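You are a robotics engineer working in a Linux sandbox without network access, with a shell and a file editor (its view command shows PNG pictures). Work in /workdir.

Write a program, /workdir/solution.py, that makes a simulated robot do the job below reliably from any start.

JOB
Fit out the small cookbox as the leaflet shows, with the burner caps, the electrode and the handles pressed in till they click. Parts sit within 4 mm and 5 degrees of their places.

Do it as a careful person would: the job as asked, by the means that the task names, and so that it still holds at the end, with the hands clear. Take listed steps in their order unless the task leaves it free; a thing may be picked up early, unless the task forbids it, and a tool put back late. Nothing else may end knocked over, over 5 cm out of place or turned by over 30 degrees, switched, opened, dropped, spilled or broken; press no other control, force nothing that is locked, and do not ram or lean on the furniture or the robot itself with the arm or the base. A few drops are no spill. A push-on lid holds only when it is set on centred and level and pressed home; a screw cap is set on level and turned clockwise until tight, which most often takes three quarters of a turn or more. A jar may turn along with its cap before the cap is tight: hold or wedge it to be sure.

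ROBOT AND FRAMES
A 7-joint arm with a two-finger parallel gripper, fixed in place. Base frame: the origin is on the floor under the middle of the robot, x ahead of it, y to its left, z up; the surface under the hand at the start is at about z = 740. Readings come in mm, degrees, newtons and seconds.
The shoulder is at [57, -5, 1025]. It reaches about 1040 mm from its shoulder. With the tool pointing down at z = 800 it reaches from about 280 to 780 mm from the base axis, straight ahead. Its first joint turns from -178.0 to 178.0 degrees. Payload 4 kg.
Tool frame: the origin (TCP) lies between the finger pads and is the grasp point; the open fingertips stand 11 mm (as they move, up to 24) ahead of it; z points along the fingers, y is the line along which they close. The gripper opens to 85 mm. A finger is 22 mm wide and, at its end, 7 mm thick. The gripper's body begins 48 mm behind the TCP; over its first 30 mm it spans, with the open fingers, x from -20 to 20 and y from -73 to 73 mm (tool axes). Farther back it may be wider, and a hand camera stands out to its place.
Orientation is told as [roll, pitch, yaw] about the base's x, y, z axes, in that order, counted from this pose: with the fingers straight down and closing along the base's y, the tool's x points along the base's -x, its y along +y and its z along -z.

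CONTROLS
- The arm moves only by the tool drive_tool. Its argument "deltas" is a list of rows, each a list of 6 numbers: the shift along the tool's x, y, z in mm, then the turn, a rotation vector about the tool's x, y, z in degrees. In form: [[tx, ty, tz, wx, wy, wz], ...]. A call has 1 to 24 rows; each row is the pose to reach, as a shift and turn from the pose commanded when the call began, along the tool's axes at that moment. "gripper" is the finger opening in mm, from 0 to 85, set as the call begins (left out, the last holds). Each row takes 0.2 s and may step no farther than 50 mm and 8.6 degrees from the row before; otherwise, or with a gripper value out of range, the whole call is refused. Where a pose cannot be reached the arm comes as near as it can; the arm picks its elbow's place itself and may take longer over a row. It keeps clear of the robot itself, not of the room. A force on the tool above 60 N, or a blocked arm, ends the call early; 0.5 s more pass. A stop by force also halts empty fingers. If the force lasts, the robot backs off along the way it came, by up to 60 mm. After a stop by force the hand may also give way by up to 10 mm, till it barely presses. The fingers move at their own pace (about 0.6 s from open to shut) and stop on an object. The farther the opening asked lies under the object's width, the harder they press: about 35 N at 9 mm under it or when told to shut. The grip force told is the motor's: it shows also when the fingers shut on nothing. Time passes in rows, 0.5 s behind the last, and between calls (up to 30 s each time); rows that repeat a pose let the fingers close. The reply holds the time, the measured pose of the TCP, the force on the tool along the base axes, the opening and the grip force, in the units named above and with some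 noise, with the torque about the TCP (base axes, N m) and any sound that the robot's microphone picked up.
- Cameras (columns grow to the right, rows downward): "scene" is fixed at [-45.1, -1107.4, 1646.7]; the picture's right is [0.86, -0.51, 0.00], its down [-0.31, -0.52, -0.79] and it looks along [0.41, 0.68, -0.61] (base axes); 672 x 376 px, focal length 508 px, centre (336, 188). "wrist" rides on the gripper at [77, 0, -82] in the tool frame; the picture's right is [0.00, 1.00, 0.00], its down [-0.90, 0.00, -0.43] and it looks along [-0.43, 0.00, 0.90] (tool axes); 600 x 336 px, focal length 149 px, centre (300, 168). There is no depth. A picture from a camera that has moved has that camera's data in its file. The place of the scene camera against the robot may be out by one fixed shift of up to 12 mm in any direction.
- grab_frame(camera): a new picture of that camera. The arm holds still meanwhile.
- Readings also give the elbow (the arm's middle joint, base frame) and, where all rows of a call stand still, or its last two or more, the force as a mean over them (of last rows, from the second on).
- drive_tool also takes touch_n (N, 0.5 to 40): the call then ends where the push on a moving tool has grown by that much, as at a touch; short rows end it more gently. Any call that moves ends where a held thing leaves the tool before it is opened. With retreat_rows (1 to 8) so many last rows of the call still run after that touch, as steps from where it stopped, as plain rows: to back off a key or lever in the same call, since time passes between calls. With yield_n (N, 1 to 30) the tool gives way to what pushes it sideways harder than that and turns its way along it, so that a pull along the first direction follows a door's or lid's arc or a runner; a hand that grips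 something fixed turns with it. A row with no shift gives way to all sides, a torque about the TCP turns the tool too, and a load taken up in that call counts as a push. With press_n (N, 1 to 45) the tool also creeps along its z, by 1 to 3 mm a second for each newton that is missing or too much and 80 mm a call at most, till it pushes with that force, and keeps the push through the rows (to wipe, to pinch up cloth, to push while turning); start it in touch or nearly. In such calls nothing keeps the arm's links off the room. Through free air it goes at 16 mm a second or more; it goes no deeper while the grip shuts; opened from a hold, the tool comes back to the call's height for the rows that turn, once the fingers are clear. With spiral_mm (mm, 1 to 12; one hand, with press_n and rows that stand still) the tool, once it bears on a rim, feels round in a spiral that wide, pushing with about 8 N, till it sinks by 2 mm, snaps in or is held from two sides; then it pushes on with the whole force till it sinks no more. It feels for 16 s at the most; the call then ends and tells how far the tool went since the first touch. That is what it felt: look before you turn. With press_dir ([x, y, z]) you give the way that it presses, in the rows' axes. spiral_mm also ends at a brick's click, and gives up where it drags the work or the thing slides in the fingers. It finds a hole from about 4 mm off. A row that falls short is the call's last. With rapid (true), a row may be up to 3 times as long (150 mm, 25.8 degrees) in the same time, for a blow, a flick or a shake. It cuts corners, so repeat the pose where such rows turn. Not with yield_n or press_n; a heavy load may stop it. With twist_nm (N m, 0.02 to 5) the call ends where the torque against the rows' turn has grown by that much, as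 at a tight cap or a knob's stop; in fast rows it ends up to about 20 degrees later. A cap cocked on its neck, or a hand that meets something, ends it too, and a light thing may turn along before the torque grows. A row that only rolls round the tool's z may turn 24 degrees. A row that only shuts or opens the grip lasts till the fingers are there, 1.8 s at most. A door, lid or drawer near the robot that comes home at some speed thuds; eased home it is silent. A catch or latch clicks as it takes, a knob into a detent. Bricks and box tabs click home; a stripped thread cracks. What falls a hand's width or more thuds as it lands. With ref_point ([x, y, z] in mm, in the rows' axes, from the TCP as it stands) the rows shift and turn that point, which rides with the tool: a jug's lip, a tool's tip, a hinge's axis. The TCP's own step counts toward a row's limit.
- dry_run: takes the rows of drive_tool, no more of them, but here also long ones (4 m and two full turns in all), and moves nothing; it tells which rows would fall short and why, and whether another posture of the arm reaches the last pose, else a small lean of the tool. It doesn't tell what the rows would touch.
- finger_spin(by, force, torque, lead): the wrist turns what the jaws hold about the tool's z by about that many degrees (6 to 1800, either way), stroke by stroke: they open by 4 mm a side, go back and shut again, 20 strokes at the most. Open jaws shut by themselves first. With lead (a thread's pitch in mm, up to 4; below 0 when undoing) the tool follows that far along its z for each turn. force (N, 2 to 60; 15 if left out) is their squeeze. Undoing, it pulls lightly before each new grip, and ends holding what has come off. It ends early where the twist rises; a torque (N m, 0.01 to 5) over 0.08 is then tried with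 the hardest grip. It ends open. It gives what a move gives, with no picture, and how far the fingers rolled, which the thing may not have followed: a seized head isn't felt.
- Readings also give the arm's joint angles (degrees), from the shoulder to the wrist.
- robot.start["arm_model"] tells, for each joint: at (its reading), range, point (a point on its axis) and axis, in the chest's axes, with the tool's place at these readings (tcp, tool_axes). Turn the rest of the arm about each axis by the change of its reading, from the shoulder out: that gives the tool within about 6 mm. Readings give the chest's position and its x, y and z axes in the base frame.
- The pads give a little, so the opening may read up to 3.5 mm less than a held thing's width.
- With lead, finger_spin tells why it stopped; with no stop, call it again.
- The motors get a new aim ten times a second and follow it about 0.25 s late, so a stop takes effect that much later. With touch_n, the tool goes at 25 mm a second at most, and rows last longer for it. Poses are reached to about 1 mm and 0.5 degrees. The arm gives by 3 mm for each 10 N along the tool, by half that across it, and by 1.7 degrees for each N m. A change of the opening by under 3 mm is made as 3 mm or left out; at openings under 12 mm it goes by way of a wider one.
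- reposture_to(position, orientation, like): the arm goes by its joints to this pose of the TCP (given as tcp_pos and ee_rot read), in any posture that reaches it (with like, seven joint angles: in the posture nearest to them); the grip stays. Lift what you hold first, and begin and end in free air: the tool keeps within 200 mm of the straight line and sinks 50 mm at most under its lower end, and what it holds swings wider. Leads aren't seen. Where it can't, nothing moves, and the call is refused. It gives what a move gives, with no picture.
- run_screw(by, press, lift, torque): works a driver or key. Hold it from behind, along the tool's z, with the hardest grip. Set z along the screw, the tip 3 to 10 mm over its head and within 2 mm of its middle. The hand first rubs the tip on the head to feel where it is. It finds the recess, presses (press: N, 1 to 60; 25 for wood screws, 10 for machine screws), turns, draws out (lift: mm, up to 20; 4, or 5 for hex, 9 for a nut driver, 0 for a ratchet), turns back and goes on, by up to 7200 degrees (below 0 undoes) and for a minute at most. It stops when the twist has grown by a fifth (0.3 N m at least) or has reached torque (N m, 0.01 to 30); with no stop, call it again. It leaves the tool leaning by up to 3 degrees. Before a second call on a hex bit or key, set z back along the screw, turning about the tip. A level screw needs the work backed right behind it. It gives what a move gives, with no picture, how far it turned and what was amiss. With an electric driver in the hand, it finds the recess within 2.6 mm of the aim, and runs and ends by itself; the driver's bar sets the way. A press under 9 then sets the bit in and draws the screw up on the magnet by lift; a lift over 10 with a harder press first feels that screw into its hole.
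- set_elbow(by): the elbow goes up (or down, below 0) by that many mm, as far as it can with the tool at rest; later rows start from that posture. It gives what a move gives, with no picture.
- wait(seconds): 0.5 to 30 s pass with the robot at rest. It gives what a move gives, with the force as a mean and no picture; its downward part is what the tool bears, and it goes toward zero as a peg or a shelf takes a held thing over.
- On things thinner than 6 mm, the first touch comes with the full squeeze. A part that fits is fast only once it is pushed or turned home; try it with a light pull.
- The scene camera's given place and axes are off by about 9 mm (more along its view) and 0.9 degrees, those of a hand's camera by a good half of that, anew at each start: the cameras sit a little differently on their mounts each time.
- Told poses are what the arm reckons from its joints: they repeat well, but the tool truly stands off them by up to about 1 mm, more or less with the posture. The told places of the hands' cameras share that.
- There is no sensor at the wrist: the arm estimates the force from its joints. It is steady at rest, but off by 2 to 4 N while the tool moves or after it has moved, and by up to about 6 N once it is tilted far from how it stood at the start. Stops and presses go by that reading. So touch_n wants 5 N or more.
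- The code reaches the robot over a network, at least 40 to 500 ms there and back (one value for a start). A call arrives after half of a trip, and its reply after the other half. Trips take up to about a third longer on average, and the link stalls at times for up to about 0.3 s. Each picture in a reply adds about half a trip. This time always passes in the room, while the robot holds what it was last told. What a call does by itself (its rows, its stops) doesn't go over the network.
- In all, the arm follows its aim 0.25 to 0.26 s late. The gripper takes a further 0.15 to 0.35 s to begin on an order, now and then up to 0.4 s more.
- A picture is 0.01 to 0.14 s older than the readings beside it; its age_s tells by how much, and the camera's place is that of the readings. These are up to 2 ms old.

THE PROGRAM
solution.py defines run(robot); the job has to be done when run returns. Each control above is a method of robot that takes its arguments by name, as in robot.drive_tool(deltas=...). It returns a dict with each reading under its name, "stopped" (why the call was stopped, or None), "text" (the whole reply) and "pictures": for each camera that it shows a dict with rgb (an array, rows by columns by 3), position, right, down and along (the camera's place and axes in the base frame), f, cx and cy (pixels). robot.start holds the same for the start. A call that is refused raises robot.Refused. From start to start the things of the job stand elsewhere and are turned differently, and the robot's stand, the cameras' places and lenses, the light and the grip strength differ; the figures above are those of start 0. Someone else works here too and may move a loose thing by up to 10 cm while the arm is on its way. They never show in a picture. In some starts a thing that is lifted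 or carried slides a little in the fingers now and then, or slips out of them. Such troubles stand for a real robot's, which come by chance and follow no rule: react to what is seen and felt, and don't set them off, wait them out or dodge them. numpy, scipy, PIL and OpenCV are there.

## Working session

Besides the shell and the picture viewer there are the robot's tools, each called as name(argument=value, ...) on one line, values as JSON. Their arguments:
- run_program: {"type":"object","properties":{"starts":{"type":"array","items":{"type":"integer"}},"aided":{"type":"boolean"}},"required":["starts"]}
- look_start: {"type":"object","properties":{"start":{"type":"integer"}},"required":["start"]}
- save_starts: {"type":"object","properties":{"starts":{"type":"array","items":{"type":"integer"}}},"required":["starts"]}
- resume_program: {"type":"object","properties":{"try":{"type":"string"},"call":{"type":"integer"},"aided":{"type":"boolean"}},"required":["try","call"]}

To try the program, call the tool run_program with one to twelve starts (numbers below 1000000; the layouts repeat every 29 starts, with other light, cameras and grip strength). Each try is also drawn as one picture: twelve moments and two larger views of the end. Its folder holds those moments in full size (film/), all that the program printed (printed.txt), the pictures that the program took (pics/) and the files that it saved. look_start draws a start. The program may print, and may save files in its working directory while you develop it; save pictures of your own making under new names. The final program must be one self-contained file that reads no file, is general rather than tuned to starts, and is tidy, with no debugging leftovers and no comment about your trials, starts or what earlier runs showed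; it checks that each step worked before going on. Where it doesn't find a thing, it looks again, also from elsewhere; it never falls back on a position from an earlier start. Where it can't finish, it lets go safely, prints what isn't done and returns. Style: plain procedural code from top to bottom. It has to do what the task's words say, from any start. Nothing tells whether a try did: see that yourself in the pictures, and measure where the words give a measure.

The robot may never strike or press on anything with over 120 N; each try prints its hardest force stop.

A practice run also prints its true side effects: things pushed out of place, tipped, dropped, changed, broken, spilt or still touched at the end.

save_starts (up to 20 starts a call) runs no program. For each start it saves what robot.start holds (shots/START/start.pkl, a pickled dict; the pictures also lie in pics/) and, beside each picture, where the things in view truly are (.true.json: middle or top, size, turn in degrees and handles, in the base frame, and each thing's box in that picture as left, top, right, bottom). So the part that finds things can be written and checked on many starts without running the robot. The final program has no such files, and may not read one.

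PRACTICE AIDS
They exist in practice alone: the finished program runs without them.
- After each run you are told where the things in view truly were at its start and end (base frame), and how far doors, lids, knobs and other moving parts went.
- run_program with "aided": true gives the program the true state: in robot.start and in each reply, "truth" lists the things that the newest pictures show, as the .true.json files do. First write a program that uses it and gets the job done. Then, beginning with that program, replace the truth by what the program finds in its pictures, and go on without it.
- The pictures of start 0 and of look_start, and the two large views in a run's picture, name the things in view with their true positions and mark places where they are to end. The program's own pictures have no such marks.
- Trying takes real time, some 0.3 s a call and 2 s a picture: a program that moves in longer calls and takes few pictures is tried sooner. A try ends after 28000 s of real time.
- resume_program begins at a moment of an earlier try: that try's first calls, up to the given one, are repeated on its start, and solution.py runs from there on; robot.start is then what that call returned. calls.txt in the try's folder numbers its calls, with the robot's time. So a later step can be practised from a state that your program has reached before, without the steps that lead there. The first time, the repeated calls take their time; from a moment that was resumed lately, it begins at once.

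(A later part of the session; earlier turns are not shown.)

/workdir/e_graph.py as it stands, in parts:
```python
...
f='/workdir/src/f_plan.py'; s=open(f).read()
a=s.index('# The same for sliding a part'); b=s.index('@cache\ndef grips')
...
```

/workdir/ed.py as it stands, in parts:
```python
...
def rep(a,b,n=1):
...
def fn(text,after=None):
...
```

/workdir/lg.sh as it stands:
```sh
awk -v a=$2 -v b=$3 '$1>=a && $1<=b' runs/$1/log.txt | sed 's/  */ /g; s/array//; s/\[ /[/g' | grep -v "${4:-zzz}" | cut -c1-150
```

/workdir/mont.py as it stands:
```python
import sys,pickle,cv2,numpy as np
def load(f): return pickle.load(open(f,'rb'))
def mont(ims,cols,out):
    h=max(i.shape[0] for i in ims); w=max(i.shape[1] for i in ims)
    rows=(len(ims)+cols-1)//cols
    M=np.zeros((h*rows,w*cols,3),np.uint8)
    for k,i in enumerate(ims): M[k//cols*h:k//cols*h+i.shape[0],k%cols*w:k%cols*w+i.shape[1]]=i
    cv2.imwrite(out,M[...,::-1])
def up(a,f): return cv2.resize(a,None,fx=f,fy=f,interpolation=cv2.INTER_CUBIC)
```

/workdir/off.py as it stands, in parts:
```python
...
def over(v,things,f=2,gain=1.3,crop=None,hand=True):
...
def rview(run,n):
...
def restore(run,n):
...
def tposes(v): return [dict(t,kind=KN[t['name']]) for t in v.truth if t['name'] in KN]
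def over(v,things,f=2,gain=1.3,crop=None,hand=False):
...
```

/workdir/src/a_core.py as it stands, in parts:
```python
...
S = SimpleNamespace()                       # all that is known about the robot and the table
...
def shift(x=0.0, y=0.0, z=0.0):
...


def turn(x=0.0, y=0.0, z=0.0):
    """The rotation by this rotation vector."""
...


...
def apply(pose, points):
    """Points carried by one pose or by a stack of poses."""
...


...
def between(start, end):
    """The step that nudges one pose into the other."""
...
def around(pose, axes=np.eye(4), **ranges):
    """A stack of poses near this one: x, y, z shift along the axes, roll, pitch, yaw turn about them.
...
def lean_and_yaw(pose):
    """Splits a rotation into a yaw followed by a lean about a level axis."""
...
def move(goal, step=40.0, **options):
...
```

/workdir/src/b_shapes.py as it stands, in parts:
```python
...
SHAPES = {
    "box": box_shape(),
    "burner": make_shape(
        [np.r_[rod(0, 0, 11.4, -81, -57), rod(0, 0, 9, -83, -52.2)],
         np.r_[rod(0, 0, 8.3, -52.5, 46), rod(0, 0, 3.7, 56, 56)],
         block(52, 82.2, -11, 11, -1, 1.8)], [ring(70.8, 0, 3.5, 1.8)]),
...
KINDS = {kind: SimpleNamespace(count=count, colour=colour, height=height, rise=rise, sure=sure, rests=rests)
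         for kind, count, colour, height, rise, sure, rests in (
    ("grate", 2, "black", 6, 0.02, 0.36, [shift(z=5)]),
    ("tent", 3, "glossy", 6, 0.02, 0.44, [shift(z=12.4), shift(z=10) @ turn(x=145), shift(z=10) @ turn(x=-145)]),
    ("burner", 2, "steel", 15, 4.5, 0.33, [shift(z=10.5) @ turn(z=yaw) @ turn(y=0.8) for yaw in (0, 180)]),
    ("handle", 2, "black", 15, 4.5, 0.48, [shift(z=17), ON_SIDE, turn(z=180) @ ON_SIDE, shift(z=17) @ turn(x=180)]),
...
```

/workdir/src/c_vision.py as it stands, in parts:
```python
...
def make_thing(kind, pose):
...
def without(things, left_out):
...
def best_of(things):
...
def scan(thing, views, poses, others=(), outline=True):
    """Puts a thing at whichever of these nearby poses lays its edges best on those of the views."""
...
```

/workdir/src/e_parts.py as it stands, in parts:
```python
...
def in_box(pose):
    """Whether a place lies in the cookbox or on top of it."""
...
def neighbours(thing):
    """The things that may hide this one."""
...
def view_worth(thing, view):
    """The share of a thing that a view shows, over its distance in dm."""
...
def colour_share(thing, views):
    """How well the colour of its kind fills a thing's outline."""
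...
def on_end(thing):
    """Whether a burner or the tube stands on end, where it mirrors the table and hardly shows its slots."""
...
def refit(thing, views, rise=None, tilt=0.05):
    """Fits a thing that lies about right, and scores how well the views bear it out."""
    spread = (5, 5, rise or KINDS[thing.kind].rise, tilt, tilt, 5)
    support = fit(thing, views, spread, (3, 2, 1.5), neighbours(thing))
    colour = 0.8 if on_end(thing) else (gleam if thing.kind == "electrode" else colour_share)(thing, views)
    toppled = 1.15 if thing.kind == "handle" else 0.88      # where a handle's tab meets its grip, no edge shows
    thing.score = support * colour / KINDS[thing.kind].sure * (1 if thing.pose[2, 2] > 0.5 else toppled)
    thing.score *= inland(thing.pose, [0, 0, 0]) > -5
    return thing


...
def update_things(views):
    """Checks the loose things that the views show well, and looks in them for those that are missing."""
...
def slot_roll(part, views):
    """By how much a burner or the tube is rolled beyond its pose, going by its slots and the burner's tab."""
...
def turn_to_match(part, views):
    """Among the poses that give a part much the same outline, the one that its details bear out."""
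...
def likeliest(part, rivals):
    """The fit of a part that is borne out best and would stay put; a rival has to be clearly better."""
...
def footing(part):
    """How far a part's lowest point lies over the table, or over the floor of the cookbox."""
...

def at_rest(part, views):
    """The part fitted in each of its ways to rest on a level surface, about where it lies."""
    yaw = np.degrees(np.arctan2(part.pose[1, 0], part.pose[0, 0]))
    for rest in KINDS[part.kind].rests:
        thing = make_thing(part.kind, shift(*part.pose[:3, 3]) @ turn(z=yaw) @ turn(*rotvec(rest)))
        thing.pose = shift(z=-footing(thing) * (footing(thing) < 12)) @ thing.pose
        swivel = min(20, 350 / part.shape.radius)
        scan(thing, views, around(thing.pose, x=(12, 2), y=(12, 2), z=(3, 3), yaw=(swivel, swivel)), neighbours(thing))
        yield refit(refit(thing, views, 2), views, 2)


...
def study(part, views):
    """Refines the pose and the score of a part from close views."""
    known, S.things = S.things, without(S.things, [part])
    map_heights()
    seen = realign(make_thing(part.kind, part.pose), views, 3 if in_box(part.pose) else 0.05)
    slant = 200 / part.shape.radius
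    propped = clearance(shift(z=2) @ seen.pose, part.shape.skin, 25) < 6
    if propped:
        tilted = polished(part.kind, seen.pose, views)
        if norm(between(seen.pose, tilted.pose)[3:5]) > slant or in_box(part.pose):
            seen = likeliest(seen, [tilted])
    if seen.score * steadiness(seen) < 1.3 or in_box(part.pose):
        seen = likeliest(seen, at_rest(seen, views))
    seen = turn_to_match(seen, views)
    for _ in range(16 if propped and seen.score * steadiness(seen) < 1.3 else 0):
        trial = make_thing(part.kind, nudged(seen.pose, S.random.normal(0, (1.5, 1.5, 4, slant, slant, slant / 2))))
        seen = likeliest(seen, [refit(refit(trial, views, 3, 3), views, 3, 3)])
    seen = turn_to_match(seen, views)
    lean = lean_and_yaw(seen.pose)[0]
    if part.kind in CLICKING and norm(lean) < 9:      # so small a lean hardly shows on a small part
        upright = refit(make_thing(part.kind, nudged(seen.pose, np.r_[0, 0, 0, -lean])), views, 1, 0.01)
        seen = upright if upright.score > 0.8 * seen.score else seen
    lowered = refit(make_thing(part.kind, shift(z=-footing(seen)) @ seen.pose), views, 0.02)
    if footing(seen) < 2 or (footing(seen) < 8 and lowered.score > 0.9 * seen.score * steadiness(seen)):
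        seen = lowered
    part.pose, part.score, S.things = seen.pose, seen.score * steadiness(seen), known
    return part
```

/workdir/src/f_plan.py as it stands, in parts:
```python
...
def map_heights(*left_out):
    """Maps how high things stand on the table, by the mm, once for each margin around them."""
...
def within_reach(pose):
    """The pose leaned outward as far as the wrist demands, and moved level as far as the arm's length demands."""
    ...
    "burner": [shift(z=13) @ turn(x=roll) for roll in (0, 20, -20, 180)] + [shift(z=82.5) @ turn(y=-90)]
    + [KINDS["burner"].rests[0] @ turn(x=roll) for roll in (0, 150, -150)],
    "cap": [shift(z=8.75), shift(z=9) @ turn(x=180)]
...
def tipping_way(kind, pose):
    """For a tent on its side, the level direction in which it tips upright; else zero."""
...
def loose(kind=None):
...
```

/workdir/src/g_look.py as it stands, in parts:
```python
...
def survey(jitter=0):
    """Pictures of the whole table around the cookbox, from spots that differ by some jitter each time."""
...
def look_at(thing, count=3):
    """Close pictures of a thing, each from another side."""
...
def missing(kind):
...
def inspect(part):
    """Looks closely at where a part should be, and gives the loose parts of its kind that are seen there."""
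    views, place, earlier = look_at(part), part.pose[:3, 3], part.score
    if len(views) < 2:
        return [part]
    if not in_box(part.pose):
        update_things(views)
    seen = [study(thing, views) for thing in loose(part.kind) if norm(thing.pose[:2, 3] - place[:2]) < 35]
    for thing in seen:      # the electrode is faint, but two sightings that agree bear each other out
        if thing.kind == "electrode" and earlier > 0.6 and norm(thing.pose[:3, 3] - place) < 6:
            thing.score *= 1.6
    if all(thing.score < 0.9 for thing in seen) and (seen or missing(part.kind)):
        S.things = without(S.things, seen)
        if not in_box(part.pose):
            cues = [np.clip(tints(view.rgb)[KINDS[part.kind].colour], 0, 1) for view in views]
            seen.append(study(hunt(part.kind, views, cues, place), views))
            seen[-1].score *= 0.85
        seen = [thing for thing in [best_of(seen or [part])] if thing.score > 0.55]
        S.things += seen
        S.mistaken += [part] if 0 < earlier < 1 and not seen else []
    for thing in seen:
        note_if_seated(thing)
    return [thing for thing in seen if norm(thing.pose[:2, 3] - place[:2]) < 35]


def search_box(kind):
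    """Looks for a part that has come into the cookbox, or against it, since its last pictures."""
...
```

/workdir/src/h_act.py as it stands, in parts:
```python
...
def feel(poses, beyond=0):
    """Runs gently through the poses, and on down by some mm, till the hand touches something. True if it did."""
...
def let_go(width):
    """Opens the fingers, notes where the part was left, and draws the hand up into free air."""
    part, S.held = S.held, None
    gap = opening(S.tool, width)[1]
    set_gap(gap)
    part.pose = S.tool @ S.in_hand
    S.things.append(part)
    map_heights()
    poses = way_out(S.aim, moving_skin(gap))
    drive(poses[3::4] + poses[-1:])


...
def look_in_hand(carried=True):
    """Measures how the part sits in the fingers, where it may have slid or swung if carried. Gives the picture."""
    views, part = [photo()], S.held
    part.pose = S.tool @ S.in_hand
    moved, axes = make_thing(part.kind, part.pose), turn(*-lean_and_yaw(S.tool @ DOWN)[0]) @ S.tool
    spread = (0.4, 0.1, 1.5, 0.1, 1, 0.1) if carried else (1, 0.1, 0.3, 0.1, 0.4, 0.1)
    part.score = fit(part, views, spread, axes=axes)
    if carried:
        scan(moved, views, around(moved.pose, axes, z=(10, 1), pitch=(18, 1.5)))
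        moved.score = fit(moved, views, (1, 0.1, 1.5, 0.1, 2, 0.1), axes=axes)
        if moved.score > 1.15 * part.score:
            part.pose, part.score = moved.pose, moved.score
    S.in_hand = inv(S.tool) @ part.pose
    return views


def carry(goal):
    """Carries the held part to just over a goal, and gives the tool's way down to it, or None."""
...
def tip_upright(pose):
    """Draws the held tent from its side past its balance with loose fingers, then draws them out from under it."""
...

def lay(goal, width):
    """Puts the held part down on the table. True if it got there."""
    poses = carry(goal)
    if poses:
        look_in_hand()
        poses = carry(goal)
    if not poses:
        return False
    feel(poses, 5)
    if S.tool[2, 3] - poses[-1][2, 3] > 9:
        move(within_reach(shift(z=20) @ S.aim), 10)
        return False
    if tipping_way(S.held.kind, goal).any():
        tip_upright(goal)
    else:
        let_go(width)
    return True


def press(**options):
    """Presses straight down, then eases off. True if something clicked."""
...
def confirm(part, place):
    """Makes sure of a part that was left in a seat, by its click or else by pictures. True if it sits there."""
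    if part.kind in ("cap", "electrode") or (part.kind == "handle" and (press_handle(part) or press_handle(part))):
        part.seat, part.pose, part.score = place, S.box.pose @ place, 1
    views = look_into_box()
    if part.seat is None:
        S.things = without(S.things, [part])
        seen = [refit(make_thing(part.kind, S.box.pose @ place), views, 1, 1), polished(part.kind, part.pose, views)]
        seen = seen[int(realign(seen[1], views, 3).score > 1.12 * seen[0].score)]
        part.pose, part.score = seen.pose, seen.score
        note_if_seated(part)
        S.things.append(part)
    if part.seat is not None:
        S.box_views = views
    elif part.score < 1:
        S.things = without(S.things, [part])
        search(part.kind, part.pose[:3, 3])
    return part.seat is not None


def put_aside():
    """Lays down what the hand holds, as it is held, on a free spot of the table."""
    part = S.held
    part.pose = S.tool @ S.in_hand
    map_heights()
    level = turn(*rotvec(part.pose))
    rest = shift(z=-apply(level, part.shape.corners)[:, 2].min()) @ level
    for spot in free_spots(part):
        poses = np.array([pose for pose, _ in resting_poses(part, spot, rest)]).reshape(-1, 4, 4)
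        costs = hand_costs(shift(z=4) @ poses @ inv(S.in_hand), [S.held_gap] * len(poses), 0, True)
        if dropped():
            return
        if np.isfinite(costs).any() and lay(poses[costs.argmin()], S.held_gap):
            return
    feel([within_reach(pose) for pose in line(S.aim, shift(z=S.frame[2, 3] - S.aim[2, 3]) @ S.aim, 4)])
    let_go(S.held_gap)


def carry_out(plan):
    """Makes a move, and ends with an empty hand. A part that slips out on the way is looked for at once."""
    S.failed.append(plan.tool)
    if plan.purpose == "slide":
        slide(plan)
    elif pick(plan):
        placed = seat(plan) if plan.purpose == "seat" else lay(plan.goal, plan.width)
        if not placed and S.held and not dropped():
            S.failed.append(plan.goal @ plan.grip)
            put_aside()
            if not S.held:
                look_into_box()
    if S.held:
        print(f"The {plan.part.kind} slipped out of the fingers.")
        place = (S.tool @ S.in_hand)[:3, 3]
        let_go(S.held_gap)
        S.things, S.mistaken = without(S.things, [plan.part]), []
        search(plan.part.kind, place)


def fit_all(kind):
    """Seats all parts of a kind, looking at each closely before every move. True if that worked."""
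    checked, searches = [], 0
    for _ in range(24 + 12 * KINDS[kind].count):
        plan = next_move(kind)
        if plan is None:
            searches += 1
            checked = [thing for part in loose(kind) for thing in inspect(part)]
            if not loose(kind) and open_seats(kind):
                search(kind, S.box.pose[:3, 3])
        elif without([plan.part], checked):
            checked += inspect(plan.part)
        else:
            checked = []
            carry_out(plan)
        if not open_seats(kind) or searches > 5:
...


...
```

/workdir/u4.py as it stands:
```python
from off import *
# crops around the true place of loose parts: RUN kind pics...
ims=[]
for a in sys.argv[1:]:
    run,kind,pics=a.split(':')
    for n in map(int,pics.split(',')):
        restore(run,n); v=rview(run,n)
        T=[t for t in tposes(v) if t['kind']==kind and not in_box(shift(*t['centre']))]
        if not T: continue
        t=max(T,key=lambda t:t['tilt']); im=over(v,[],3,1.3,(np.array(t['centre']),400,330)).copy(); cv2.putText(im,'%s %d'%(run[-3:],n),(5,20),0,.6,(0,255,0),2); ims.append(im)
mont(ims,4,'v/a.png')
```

View /workdir/v/a.png

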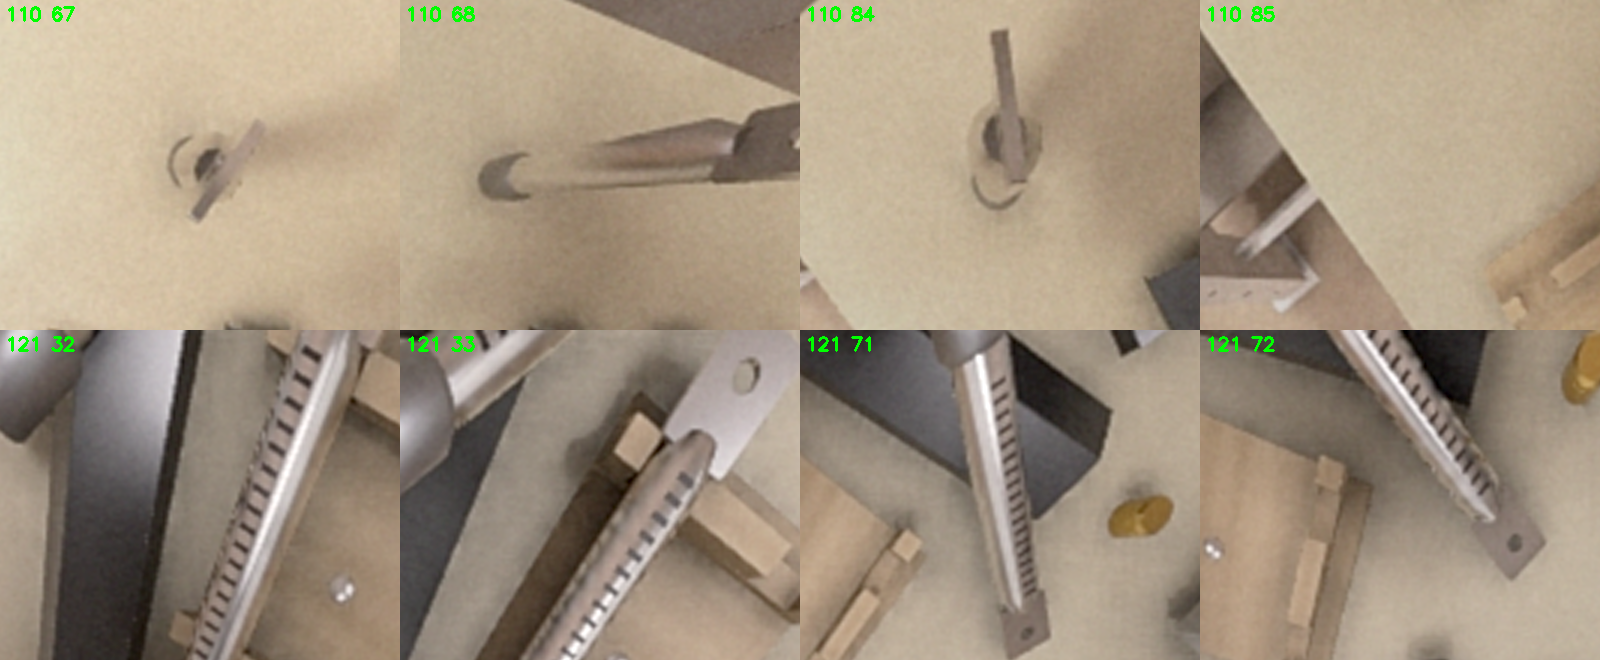

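```bash
cd /workdir && bash lg.sh 030_start113 536 1125 | grep -v "check_box\|s0.00" | cut -c1-140; python u4.py 030_start113:burner:95,96,101,102,104,153,154,156
```

```text
 537 c218 p94 survey 10 
 537 c218 p94 update_things +burner [-130.3 275. 11.8] yaw63 tilt1 s0.54 TRUE[1.8 -3.7 10.2] y-5.6 t166 
 537 c218 p94 search burner missing True [15s]
 550 c224 p97 update_things +burner [-127.2 288.8 15.6] yaw72 tilt1 s0.56 TRUE[-1.3 -17.5 6.4] y-15.2 t166; -burner 
 550 c224 p97 study burner [-126.2 289.7 16.7] yaw71 tilt115 s0.53 TRUE[-2.3 -18.4 5.3] y-14.5 t166 views 3 
 550 c224 p97 hunt burner [-127.5 270.7 21.8] yaw-124 tilt15 s0.90 TRUE[-0.9 0.5 0.2] y0.6 t166 [14s]
 550 c224 p97 study burner [-126.3 270.2 23.9] yaw-123 tilt165 s0.84 TRUE[-2.1 1.1 -1.9] y0.2 t166 views 3 
 550 c224 p97 >> lay burner cost 24.0 lean 24,14 grip [-28.5 6.3 -17.3] to [-126. 512. 10.5] yaw-180 tilt150
 585 c227 p98 reach_for (([-0.4, 0.9, -0. ]), 's0.24', 'TRUE[-2.1 1.1 -1.9] y0.2 t166') 
 590 c230 p99 look_in_hand [-0.1 -0.1 0.1 -0. 0. -0.1] s0.50 TRUE[0.5 -0.9 -2. ] y-0.1 t165 
 592 c231 p99 pick (True, 18.0) 
 597 c234 p100 look_in_hand [-0.3 0.1 0.4 0. -0.4 0.1] s0.47 TRUE[-0.4 -0.2 -1. ] y0.2 t145 
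 603 c237 p100 feel (True, 'left 1.4', ([-124.6, 513.1, 11.6])) 
 606 c239 p100 lay True 
 618 c245 p103 update_things +burner [-126.4 513.8 9.1] yaw179 tilt1 s0.68 TRUE[-0. -1.5 0.9] y1.7 t146; -burner 
 618 c245 p103 study burner [-128.2 514.6 17.4] yaw180 tilt110 s0.20 TRUE[1.7 -2.3 -7.4] y1.2 t146 views 3 
 618 c245 p103 hunt burner [-126.2 513.6 7.3] yaw179 tilt45 s0.21 TRUE[-0.3 -1.3 2.7] y1.7 t146 [9s]
 618 c245 p103 study burner [-128.1 514.6 17.4] yaw180 tilt110 s0.20 TRUE[1.7 -2.3 -7.4] y1.1 t146 views 3 
 618 c245 p103 next_move NONE burner 
 688 c273 p117 survey 10 
 688 c273 p117 update_things +burner [-93.9 511.7 10.9] yaw-0 tilt1 s0.58 TRUE[-32.5 0.6 -0.9] y1.1 t146 
 688 c273 p117 search burner missing True [16s]
 703 c279 p120 update_things +burner [-90.7 513.1 8.7] yaw1 tilt1 s0.37 TRUE[-35.8 -0.8 1.3] y-0.2 t146; -burner 
 703 c279 p120 study burner [-125.6 514.4 16.3] yaw-180 tilt90 s0.18 TRUE[-0.9 -2.1 -6.3] y0.8 t146 views 3 
 703 c279 p120 hunt burner [-126.7 513.3 8.7] yaw180 tilt34 s0.71 TRUE[0.2 -1. 1.3] y1.1 t146 [11s]
 703 c279 p120 study burner [-125.5 515.7 17.5] yaw179 tilt106 s0.15 TRUE[-1. -3.4 -7.6] y1.9 t146 views 3 
 703 c279 p120 next_move NONE burner 
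 778 c307 p134 survey 10 
 778 c307 p134 search burner missing True [16s]
 778 c307 p134 next_move NONE burner 
 839 c335 p148 survey 10 
 839 c335 p148 update_things +burner [-156.7 511.8 8.3] yaw-179 tilt1 s0.64 TRUE[30.3 0.5 1.7] y-0.1 t146 
 839 c335 p148 search burner missing True [16s]
 853 c341 p151 update_things -burner 
 853 c341 p151 hunt burner [-126.5 513.2 8.4] yaw180 tilt169 s0.49 TRUE[0. -1. 1.6] y1.3 t146 [8s]
 853 c341 p151 study burner [-126.8 512.3 10.8] yaw180 tilt140 s1.02 TRUE[0.3 -0. -0.8] y1.2 t146 views 3 
 853 c341 p151 >> lay burner cost 17.5 lean 33,58 grip [0.6 12.2 -14.6] to [-224. 450. 82.5] yaw54 tilt90
 872 c344 p152 reach_for (([0.6, 0.5, 0. ]), 's0.48', 'TRUE[0.3 -0. -0.8] y1.2 t146') 
 878 c347 p153 look_in_hand [0.4 -0.1 0.2 -0.1 0.1 0.1] s0.38 TRUE[-0.8 -1.1 -1. ] y1.1 t146 
 880 c348 p153 pick (True, 17.6) 
 889 c352 p154 look_in_hand [0.9 -0. 0.4 -0. -0. 0. ] s0.23 TRUE[-1. -0.5 -16.8] y-1.7 t90 
 895 c356 p154 feel (True, 'left 17.1', ([-224.3, 449.5, 99.4])) 
 897 c357 p154 lay False 
 915 c362 p155 look_in_hand [0.3 -0. 0.1 -0. 0.1 0. ] s0.24 TRUE[0.6 -0.9 -17.9] y16.9 t90 
 922 c366 p155 feel (True, 'left 16.9', ([-186.9, 497.4, 99.7])) 
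 923 c367 p155 lay False 
 926 c370 p156 look_in_hand [0.2 0. 0. -0. 0.2 0. ] s0.27 TRUE[-0.1 -0.8 -16.7] y27.1 t90 
 932 c374 p156 feel (True, 'left 16.4', ([-126.1, 511.9, 99.3])) 
 934 c375 p156 lay False 
 944 c379 p157 look_in_hand [0.6 -0. 0.2 0. 0.3 -0. ] s0.30 TRUE[-0. -0.3 -16.3] y19.8 t90 
 951 c383 p157 feel (True, 'left 15.6', ([-223.9, 450.8, 98.6])) 
 952 c384 p157 lay False 
 959 c388 p158 look_in_hand [6.1 0. 2.5 -0. 0.3 -0. ] s0.37 TRUE[-0.5 -0.9 -9.7] y-5.2 t90 
 966 c392 p158 feel (True, 'left 9.0', ([-131.8, 186.3, 91.9])) 
 968 c393 p158 lay False 
 977 c397 p159 look_in_hand [7.2 0.1 3.2 -0. 2.4 -0. ] s0.48 TRUE[-1.6 1.3 -2. ] y-35.9 t90 
 983 c400 p159 feel (True, 'left 1.8', ([-164. , 441.6, 84.7])) 
 988 c402 p159 lay True 
 988 c402 p159 put_aside False 
1014 c416 p166 study burner [-167. 443.2 83.4] yaw-134 tilt90 s0.57 TRUE[0.5 3.1 -1.4] y-40.4 t90 views 3 
1014 c416 p166 hunt burner [-116.5 324.7 12. ] yaw84 tilt31 s0.11 TRUE[-50. 121.6 70. ] y12.5 t90 [12s]
1014 c416 p166 study burner [-115.8 320.1 11. ] yaw89 tilt43 s0.78 TRUE[-50.7 126.2 71. ] y7.3 t90 views 3 
1056 c422 p169 update_things -burner 
1056 c422 p169 hunt burner [-2.9 196.7 91.4] yaw-18 tilt60 s0.28 TRUE[0.4 -268.4 -53.4] y17.6 t0 [9s]
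1056 c422 p169 study burner [-4.5 193. 91.9] yaw-17 tilt101 s0.39 TRUE[2. -264.7 -53.9] y17.0 t0 views 3 
1056 c422 p169 next_move NONE burner 
1120 c450 p183 survey 10 
1120 c450 p183 search burner missing True [15s]
1120 c450 p183 GAVE UP burner
```

View /workdir/v/a.png

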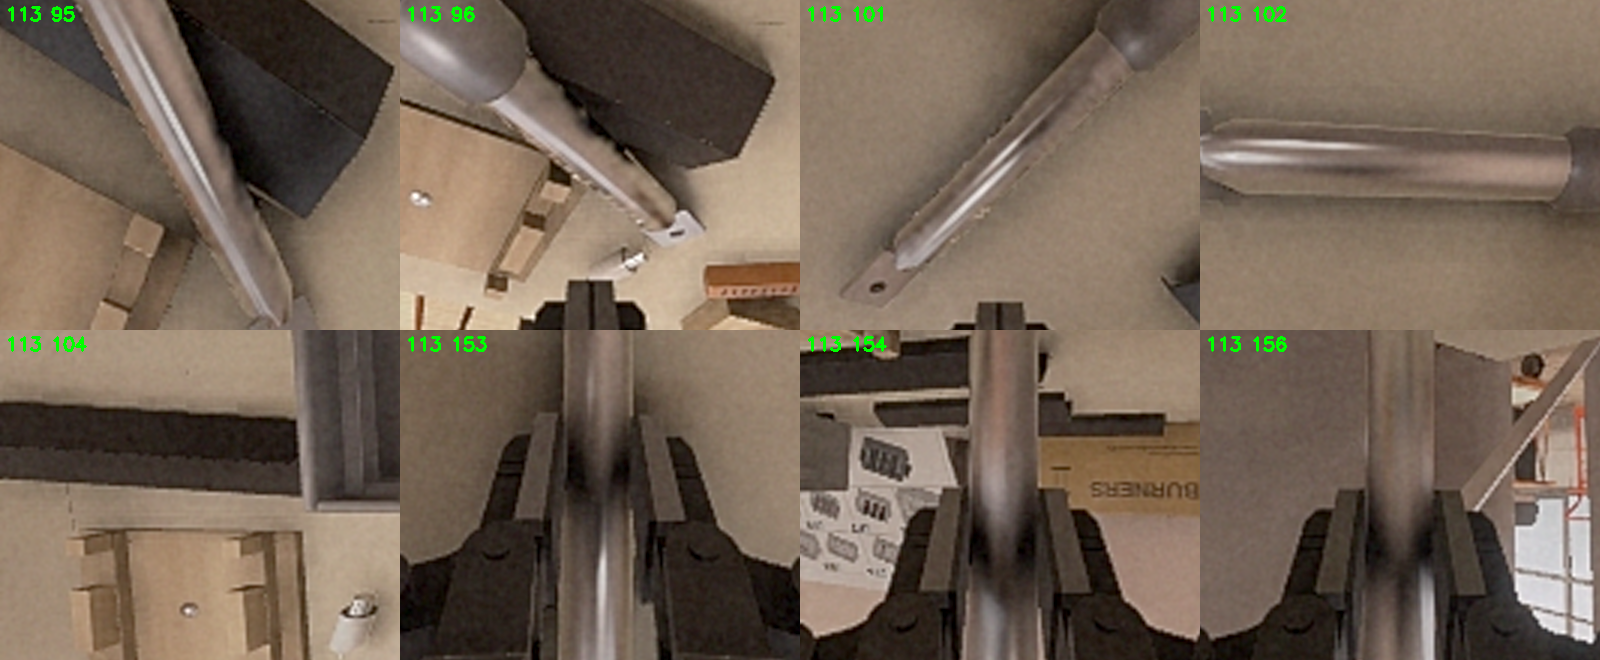

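```bash
cd /workdir && export OMP_NUM_THREADS=1 OPENBLAS_NUM_THREADS=1 && cat > u3.py <<'E'
from off import *
import off
run='030_start113'; restore(run,101); V=[rview(run,n) for n in (101,102,103)]
p=[t for t in S.things if t.kind=='burner' and t.seat is None][0]
def d(t): q=inv(S.frame)@t.pose; return '%s roll %.0f s%.2f col %.2f'%(q[:3,3],np.degrees(np.arctan2(q[2,1],q[2,2])),t.score,colour_share(t,V))
print('exp',d(p)); P0=p.pose
for name in('realign','turn_to_match','likeliest'):
    def w(f,name):
        def g(*a,**k): r=f(*a,**k); print(name,d(r)); return r
        return g
    setattr(off,name,w(getattr(off,name),name))
print(d(refit(p,V,0.02)),slot_roll(p,V))
for r in (-150,0,150,180):
    t=make_thing('burner',P0@turn(x=r-150)); print(r,d(refit(t,V,0.02)))
print(d(study(p,V)))
mont([over(v,[make_thing('burner',P0)],3,1.3,(P0[:3,3],600,500)) for v in V],3,'v/a.png')
E
python u3.py
```

```text
exp [-126.31  512.41   11.63] roll 150 s0.47 col 0.78
[-126.67  512.72   11.62] roll 150 s0.63 col 0.78 -5
-150 [-126.79  511.7    11.63] roll -150 s0.37 col 0.49
0 [-126.17  511.95   11.62] roll 0 s0.49 col 0.48
150 [-126.6   511.97   11.62] roll 150 s0.50 col 0.60
180 [-126.71  511.89   11.62] roll -180 s0.44 col 0.48
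realign [-126.53  513.06    9.19] roll 150 s0.80 col 0.75
likeliest [-126.42  512.92    9.4 ] roll -0 s0.89 col 0.74
realign [-117.34  513.8     7.16] roll -125 s0.51 col 0.68
likeliest [-126.22  513.53    7.88] roll 125 s0.74 col 0.73
turn_to_match [-126.22  513.53    7.88] roll 125 s0.74 col 0.73
realign [-124.98  513.82    6.93] roll 110 s0.51 col 0.63
likeliest [-126.08  513.63    7.21] roll -110 s0.79 col 0.72
turn_to_match [-126.08  513.63    7.21] roll -110 s0.79 col 0.72
[-128.16  514.63   17.43] roll -110 s0.20 col 0.69
```

View /workdir/v/a.png

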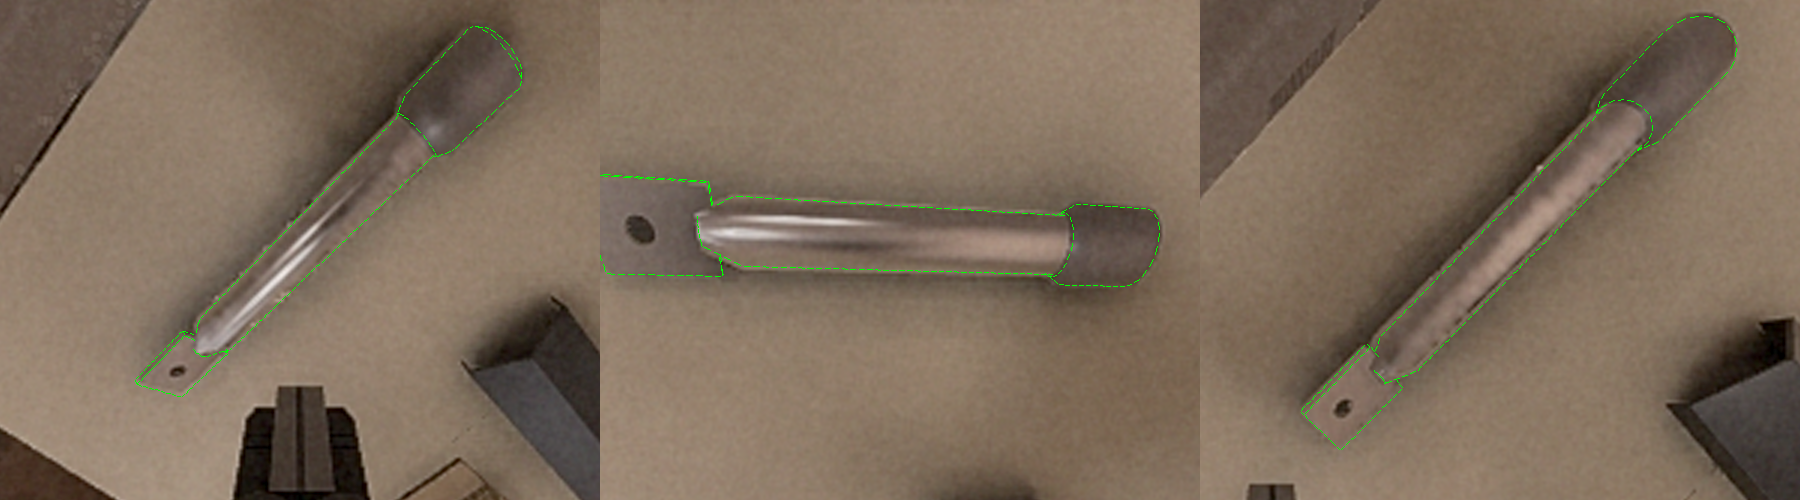

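```bash
cd /workdir && export OMP_NUM_THREADS=1 OPENBLAS_NUM_THREADS=1 && cp -r src old/src_v1b && cat > e_find.py <<'E'
from ed import *
rep('''def at_rest(part, views):
    """The part fitted in each of its ways to rest on a level surface, about where it lies."""''','''def at_rest(part, views, rests):
    """The part fitted in each of these ways to rest on a level surface, about where it lies."""''')
rep('''    for rest in KINDS[part.kind].rests:
        thing = make_thing(part.kind, shift(*part.pose[:3, 3])''','''    for rest in rests:
        thing = make_thing(part.kind, shift(*part.pose[:3, 3])''')
rep('likeliest(seen, at_rest(seen, views))','likeliest(seen, at_rest(seen, views, KINDS[part.kind].rests))')
rep('''    seen = turn_to_match(seen, views)
    lean = lean_and_yaw(seen.pose)[0]
''','''    seen = turn_to_match(seen, views)
    if part.kind == "burner" and seen.pose[2, 2] < 0.5 and not on_end(seen):      # with no slots, its roll hardly shows
        flipped = [rest @ turn(x=roll) for rest in KINDS["burner"].rests for roll in (146, -146)]
        seen = likeliest(best_of(at_rest(seen, views, flipped)), [seen])
    lean = lean_and_yaw(seen.pose)[0]
''')
rep('''    toppled = 1.15 if thing.kind == "handle" else 0.88      # where a handle's tab meets its grip, no edge shows''',
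    '''    toppled = {"handle": 1.15, "burner": 1}.get(thing.kind, 0.88)      # these two show fewer edges once they topple''')
rep('for roll in (0, 150, -150)]','for roll in (0, 146, -146)]')
rep('''    views, place, earlier = look_at(part), part.pose[:3, 3], part.score
    if len(views) < 2:
        return [part]
    if not in_box(part.pose):
''','''    views = look_at(part)
    if len(views) < 2:
        return [part]
    if on_end(part):
        scan(part, views, around(part.pose, x=(16, 1.6), y=(16, 1.6), yaw=(30, 10)), neighbours(part))
    place, earlier = part.pose[:3, 3], part.score
    if not in_box(part.pose):
''')
rep('''    for thing in seen:      # the electrode is faint, but two sightings that agree bear each other out
        if thing.kind == "electrode" and earlier > 0.6 and norm(thing.pose[:3, 3] - place) < 6:
''','''    for thing in seen:      # these two may be faint, but two sightings that agree bear each other out
        if earlier > {"electrode": 0.6, "burner": 1.9}.get(thing.kind, np.inf) and norm(thing.pose[:3, 3] - place) < 6:
''')
fn('''
def search(kind):
    """Looks for a part that is gone: around the place where it was last, in the cookbox and all over the table."""
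    near = norm(S.last_pose[:2, 3] - S.box.pose[:2, 3]) < 190 + SHAPES[kind].radius
    if near:
        search_box(kind)
    if missing(kind) and not in_box(S.last_pose):
        guess = make_thing(kind, S.last_pose)
        if footing(guess) > 15:
            guess.pose = shift(*guess.pose[:2, 3], S.frame[2, 3] + 15)
        S.things.append(guess)
        inspect(guess)
    if missing(kind):
        update_things(survey(50))
    if missing(kind) and not near:
        search_box(kind)
''')
rep('''        search(part.kind, part.pose[:3, 3])''','''        search(part.kind)''')
rep('''                search(kind, S.box.pose[:3, 3])''','''                search(kind)''')
rep('''    checked, searches = [], 0
''','''    checked, searches, S.last_pose = [], 0, S.box.pose
''')
rep('''    part.pose = S.tool @ S.in_hand
    S.things.append(part)
    map_heights()
    poses = way_out''','''    part.pose = S.last_pose = S.tool @ S.in_hand
    S.things.append(part)
    map_heights()
    poses = way_out''')
rep('''        place = (S.tool @ S.in_hand)[:3, 3]
        let_go(S.held_gap)
        S.things, S.mistaken = without(S.things, [plan.part]), []
        search(plan.part.kind, place)
''','''        let_go(S.held_gap)
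        if norm(S.last_pose[:2, 3] - origin[:2, 3]) < 45:
            S.last_pose = origin
        S.things, S.mistaken = without(S.things, [plan.part]), []
        search(plan.part.kind)
''')
rep('''    S.failed.append(plan.tool)
    if plan.purpose''','''    origin = plan.part.pose
    S.failed.append(plan.tool)
    if plan.purpose''')
rep('''around(moved.pose, axes, z=(10, 1), pitch=(18, 1.5))''','''around(moved.pose, axes, z=(25 if on_end(part) else 10, 1), pitch=(18, 1.5))''')
fn('''
def lay(goal, width):
    """Puts the held part down on the table. True if it got there."""
    part, poses = S.held, carry(goal)
    if poses:
        look_in_hand()
        poses = carry(goal)
    if not poses:
        return False
    feel(poses, 5)
    if S.tool[2, 3] - poses[-1][2, 3] > (25 if on_end(part) else 9):
        move(within_reach(shift(z=20) @ S.aim), 10)
        return False
    if tipping_way(part.kind, goal).any():
        tip_upright(goal)
    else:
        let_go(width)
    part.pose, part.score = shift(z=-footing(part)) @ part.pose, 2
    return True
''')
E
python e_find.py; cat > u5.py <<'E'
# offline inspect: run:firstpic:kind
from off import *
import off
def d(t): q=inv(S.frame)@t.pose; return '%s roll %.0f pitch %.0f s%.2f'%(q[:3,3],np.degrees(np.arctan2(q[2,1],q[2,2])),np.degrees(np.arcsin(q[2,0])),t.score)
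for a in sys.argv[1:]:
    run,n,kind,*sc=a.split(':'); n=int(n); run='030_start'+run; restore(run,n); V=[rview(run,k) for k in (n,n+1,n+2)]; S.held=None
    off.look_at=lambda p:V
    p=max(loose(kind),key=lambda t:sum(view_worth(t,v) for v in V))
    if sc: p.score=2; p.pose=shift(z=-footing(p))@p.pose
    b=d(p); r=inspect(p)
    T=[t for v in V for t in tposes(v) if t['kind']==kind]; t=min(T,key=lambda t:norm(t['centre']-p.pose[:3,3]))
    print(a,b,'=>',[d(x) for x in r],'TRUE',apply(inv(S.frame),t['centre']),t['tilt'])
E
(python u5.py 113:101:burner:l 113:118:burner 113:149:burner 113:95:burner 110:67:burner:l &  python u5.py 110:55:burner 110:61:burner:l 113:164:burner:l; wait); grep -n "LAY90\|tilt90$" runs/030_start11[147]/log.txt | grep burner | cut -c1-60
```

```text
110:55:burner [ 91.44 225.84  13.88] roll -92 pitch -2 s0.55 => ['[ 81.97 222.97  10.9 ] roll 146 pitch -1 s0.97'] TRUE [ 82.76 222.1   10.81] 146
110:61:burner:l [106.28 222.15  10.99] roll 150 pitch -1 s2.00 => ['[105.09 221.74  10.9 ] roll 146 pitch -1 s1.05'] TRUE [104.76 221.07  10.81] 142
113:164:burner:l [-164.07  441.59   83.36] roll 60 pitch 90 s2.00 => ['[-166.23  446.21   83.36] roll 44 pitch 90 s1.73'] TRUE [-166.46  446.29   81.98] 90
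113:101:burner:l [-126.31  512.41   10.75] roll 150 pitch -1 s2.00 => ['[-126.95  513.03   10.88] roll 146 pitch -1 s1.25'] TRUE [-126.47  512.29    9.98] 146
113:118:burner [-93.93 511.66  10.86] roll 0 pitch -1 s0.58 => ['[-126.71  513.49   10.88] roll 146 pitch -1 s0.84'] TRUE [-126.47  512.29    9.98] 146
113:149:burner [-156.74  511.79    8.33] roll -0 pitch -1 s0.64 => ['[-126.98  512.29   10.9 ] roll 146 pitch -1 s1.15'] TRUE [-126.47  512.29    9.98] 146
113:95:burner [-130.29  275.03   11.75] roll -0 pitch -1 s0.54 => ['[-126.31  270.21   23.94] roll -176 pitch -15 s0.80'] TRUE [-128.45  271.29   21.98] 166
110:67:burner:l [-187.32  497.87   83.35] roll 10 pitch 90 s2.00 => [] TRUE [-176.78  497.53   82.81] 90
runs/030_start111/log.txt:38: 298 c133 p50  >> lay burner co
runs/030_start111/log.txt:74: 494 c224 p76  >> lay burner co
runs/030_start114/log.txt:49: 314 c161 p61  >> lay burner co
runs/030_start117/log.txt:37: 304 c139 p54  >> lay burner co
runs/030_start117/log.txt:87: 578 c263 p90  >> lay burner co
```

```bash
cd /workdir && export OMP_NUM_THREADS=1 OPENBLAS_NUM_THREADS=1 && cat > u3.py <<'E'
from off import *
ims=[]
for run,n in (('110',67),('111',54),('111',80),('114',65),('117',58),('117',94),('113',164)):
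    run='030_start'+run; restore(run,n); V=[rview(run,k) for k in (n,n+1,n+2)]
    p=[t for t in S.things if t.kind=='burner' and on_end(t)][0]; p.pose=shift(z=-footing(p))@p.pose
    def d(t): q=inv(S.frame)@t.pose; return '%s s%.2f'%(q[:3,3],t.score)
    T=[t for v in V for t in tposes(v) if t['kind']=='burner']; t=min(T,key=lambda t:norm(t['centre']-p.pose[:3,3]))
    o=[run,d(p)]; P=p.pose
    for outline in (True,False):
        p.pose=P; scan(p, V, around(p.pose, x=(16, 1.6), y=(16, 1.6), yaw=(30, 10)), neighbours(p),outline); o+=['|',d(p),between(P,p.pose)[5].round()]; refit(p,V,0.02); o.append(d(p))
    print(*o,'TRUE',apply(inv(S.frame),t['centre']),t['tilt'],[round(view_worth(p,v),2) for v in V])
    if run[-3:]+str(n) in('11067','11154','11758'): ims+=[over(v,[p],2,1.3,(P[:3,3],500,400)) for v in V]
mont(ims,3,'v/a.png')
E
python u3.py
```

```text
030_start110 [-187.32  497.87   83.35] s0.54 | [-176.12  497.85   83.35] s0.54 10.0 [-177.32  496.98   83.34] s0.99 | [-177.73  496.25   83.35] s0.99 10.0 [-177.32  496.97   83.34] s0.99 TRUE [-176.78  497.53   82.81] 90 [np.float64(0.59), np.float64(0.51), np.float64(0.53)]
030_start111 [-221.82  450.68   83.32] s0.30 | [-221.82  452.95   83.32] s0.30 -0.0 [-222.14  452.27   83.32] s0.98 | [-221.82  452.95   83.32] s0.98 -0.0 [-222.14  452.27   83.32] s0.98 TRUE [-222.32  452.21   81.91] 90 [np.float64(0.6), np.float64(0.53), np.float64(0.53)]
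030_start111 [-151.92  440.62   83.33] s0.42 | [-150.79  439.49   83.33] s0.42 -0.0 [-150.04  439.11   83.32] s1.14 | [-149.66  438.36   83.33] s1.14 -0.0 [-150.05  439.1    83.32] s1.14 TRUE [-150.19  438.1    81.91] 90 [np.float64(0.6), np.float64(0.53), np.float64(0.53)]
030_start114 [-205.6  -520.2    83.34] s0.35 | [-204.   -521.8    83.34] s0.35 -10.0 [-204.75 -521.52   83.33] s1.23 | [-205.6  -520.2    83.34] s1.23 -10.0 [-204.75 -521.51   83.33] s1.23 TRUE [-204.42 -520.73   82.13] 90 [np.float64(0.59), np.float64(0.52), np.float64(0.52)]
030_start117 [-192.1  -501.96   83.31] s0.54 | [-194.37 -504.21   83.31] s0.54 -10.0 [-194.45 -503.5    83.31] s0.90 | [-194.37 -504.21   83.31] s0.90 10.0 [-194.33 -504.13   83.31] s0.92 TRUE [-194.26 -504.09   82.73] 90 [np.float64(0.6), np.float64(0.53), np.float64(0.54)]
030_start117 [-191.58 -501.82   83.33] s0.60 | [-190.44 -500.7    83.33] s0.60 0.0 [-190.57 -500.88   83.33] s1.18 | [-190.44 -500.7    83.33] s1.18 0.0 [-190.57 -500.88   83.33] s1.18 TRUE [-191.42 -501.27   82.73] 90 [np.float64(0.6), np.float64(0.53), np.float64(0.53)]
030_start113 [-164.07  441.59   83.36] s0.48 | [-165.67  446.39   83.36] s0.48 10.0 [-166.16  446.14   83.36] s1.06 | [-165.67  446.39   83.36] s1.06 10.0 [-166.16  446.14   83.36] s1.06 TRUE [-166.46  446.29   81.98] 90 [np.float64(0.6), np.float64(0.52), np.float64(0.53)]
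```

View /workdir/v/a.png

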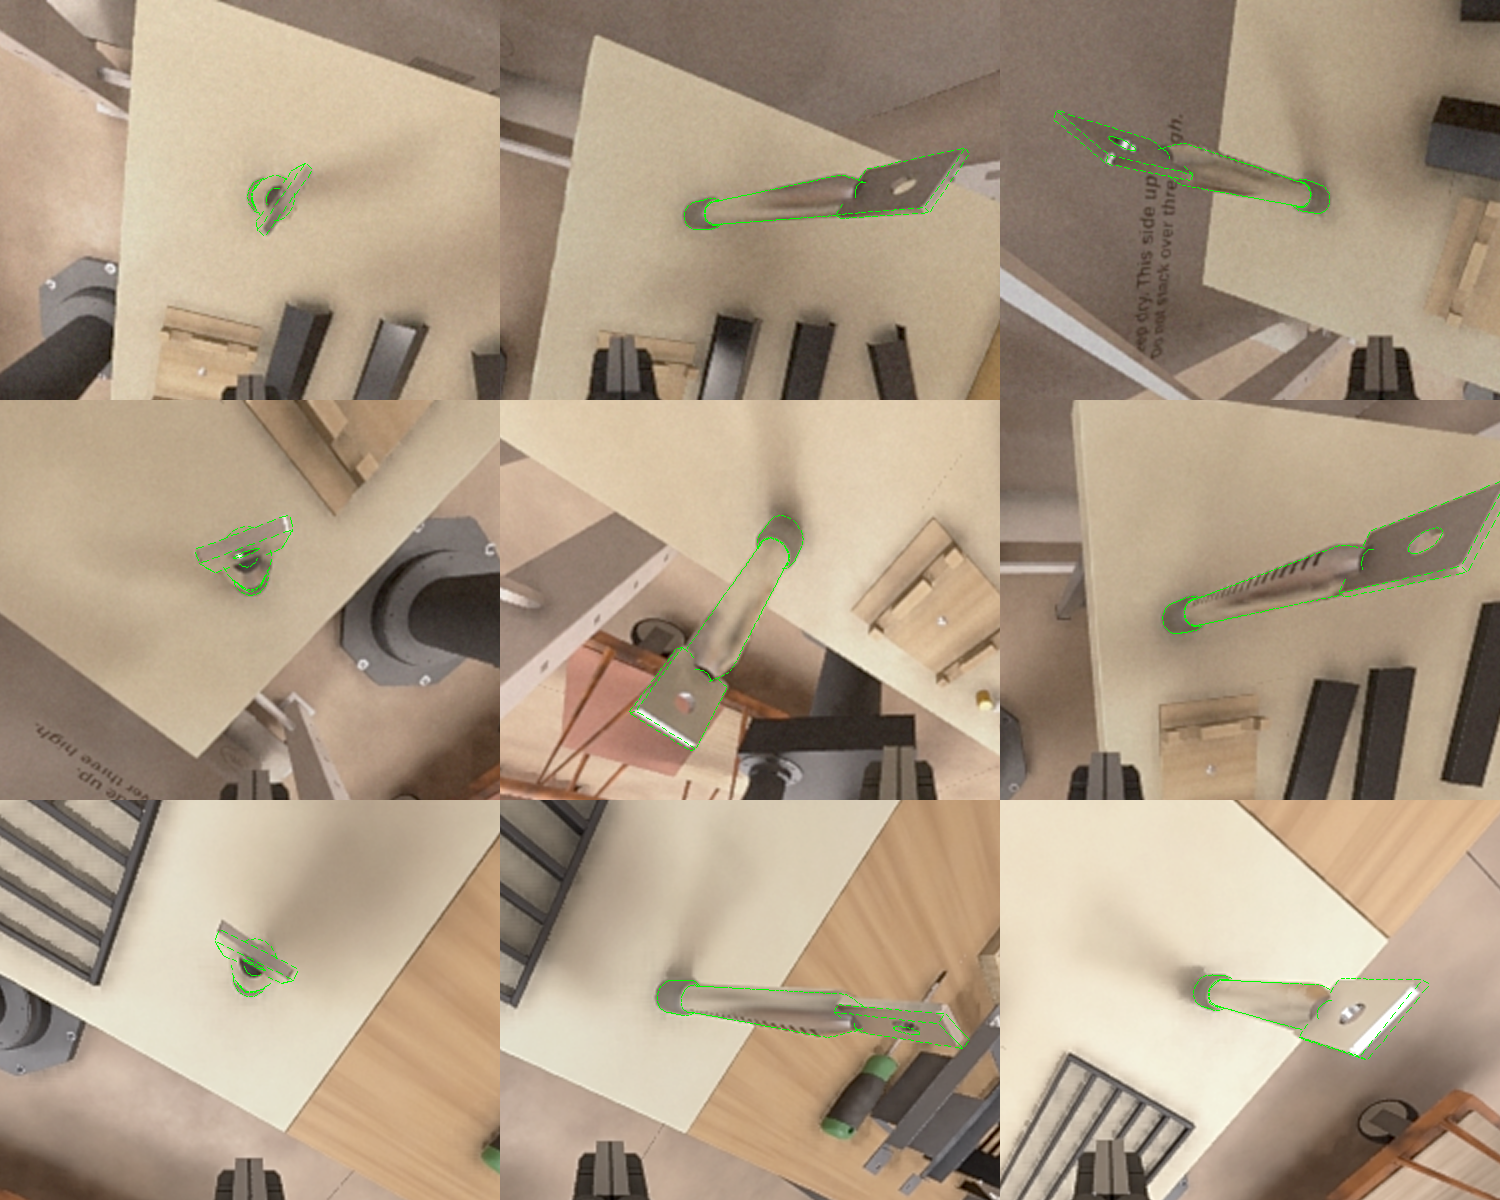

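```bash
cd /workdir && export OMP_NUM_THREADS=1 OPENBLAS_NUM_THREADS=1 && sed 's/^for a in sys.argv/for name in("realign","turn_to_match","likeliest","study","hunt"):\n    def w(f,name):\n        def g(*a,**k): r=f(*a,**k); print(name,d(r)); return r\n        return g\n    setattr(off,name,w(getattr(off,name),name))\nfor a in sys.argv/' u5.py > u6.py; python u6.py 110:67:burner:l | head -20;  python u5.py 111:54:burner:l 111:80:burner:l 114:65:burner:l 117:58:burner:l 117:94:burner:l
```

```text
realign [-129.54  573.37   85.48] roll -79 pitch 37 s0.21
realign [-128.68  570.74   92.15] roll 108 pitch 31 s0.22
realign [-128.2   567.95   99.47] roll -9 pitch -26 s0.21
realign [-124.74  586.89   50.4 ] roll 107 pitch 31 s0.27
realign [-159.7   575.91   78.71] roll -24 pitch -26 s0.24
realign [-150.38  580.03   68.04] roll -22 pitch -33 s0.23
realign [-120.82  348.13   35.65] roll -141 pitch -5 s0.30
realign [-120.81  348.3    35.54] roll -141 pitch -5 s0.30
realign [-121.61  371.41   35.61] roll -176 pitch -5 s0.23
realign [-204.13  586.33   51.89] roll -107 pitch 32 s0.23
realign [-205.76  584.84   55.51] roll -110 pitch 27 s0.22
realign [-199.02  585.43   54.28] roll 154 pitch 32 s0.24
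hunt [-121.61  371.41   35.61] roll -176 pitch -5 s0.12
realign [-121.59  371.35   35.55] roll -176 pitch -5 s0.23
likeliest [-121.59  371.35   35.55] roll -176 pitch -5 s0.23
likeliest [-121.59  371.35   35.55] roll -176 pitch -5 s0.23
realign [-120.21  347.8    35.43] roll -129 pitch 5 s0.25
likeliest [-120.21  347.8    35.43] roll -129 pitch 5 s0.25
turn_to_match [-120.21  347.8    35.43] roll -129 pitch 5 s0.25
likeliest [-120.21  347.8    35.43] roll -129 pitch 5 s0.25
111:54:burner:l [-221.82  450.68   83.32] roll 102 pitch 90 s2.00 => ['[-222.15  452.3    83.32] roll 89 pitch 90 s1.56'] TRUE [-222.32  452.21   81.91] 90
111:80:burner:l [-151.92  440.62   83.33] roll 88 pitch 90 s2.00 => ['[-150.03  439.07   83.33] roll 81 pitch 90 s1.82'] TRUE [-150.19  438.1    81.91] 90
114:65:burner:l [-205.6  -520.2    83.34] roll 88 pitch 90 s2.00 => ['[-204.8  -521.48   83.32] roll 86 pitch 90 s1.99'] TRUE [-204.42 -520.73   82.13] 90
117:58:burner:l [-192.1  -501.96   83.31] roll -176 pitch 90 s2.00 => ['[-193.5  -503.63   83.31] roll -169 pitch 90 s1.60'] TRUE [-194.26 -504.09   82.73] 90
117:94:burner:l [-191.58 -501.82   83.33] roll -13 pitch 90 s2.00 => ['[-190.62 -500.85   83.34] roll -2 pitch 90 s1.91'] TRUE [-191.42 -501.27   82.73] 90
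```

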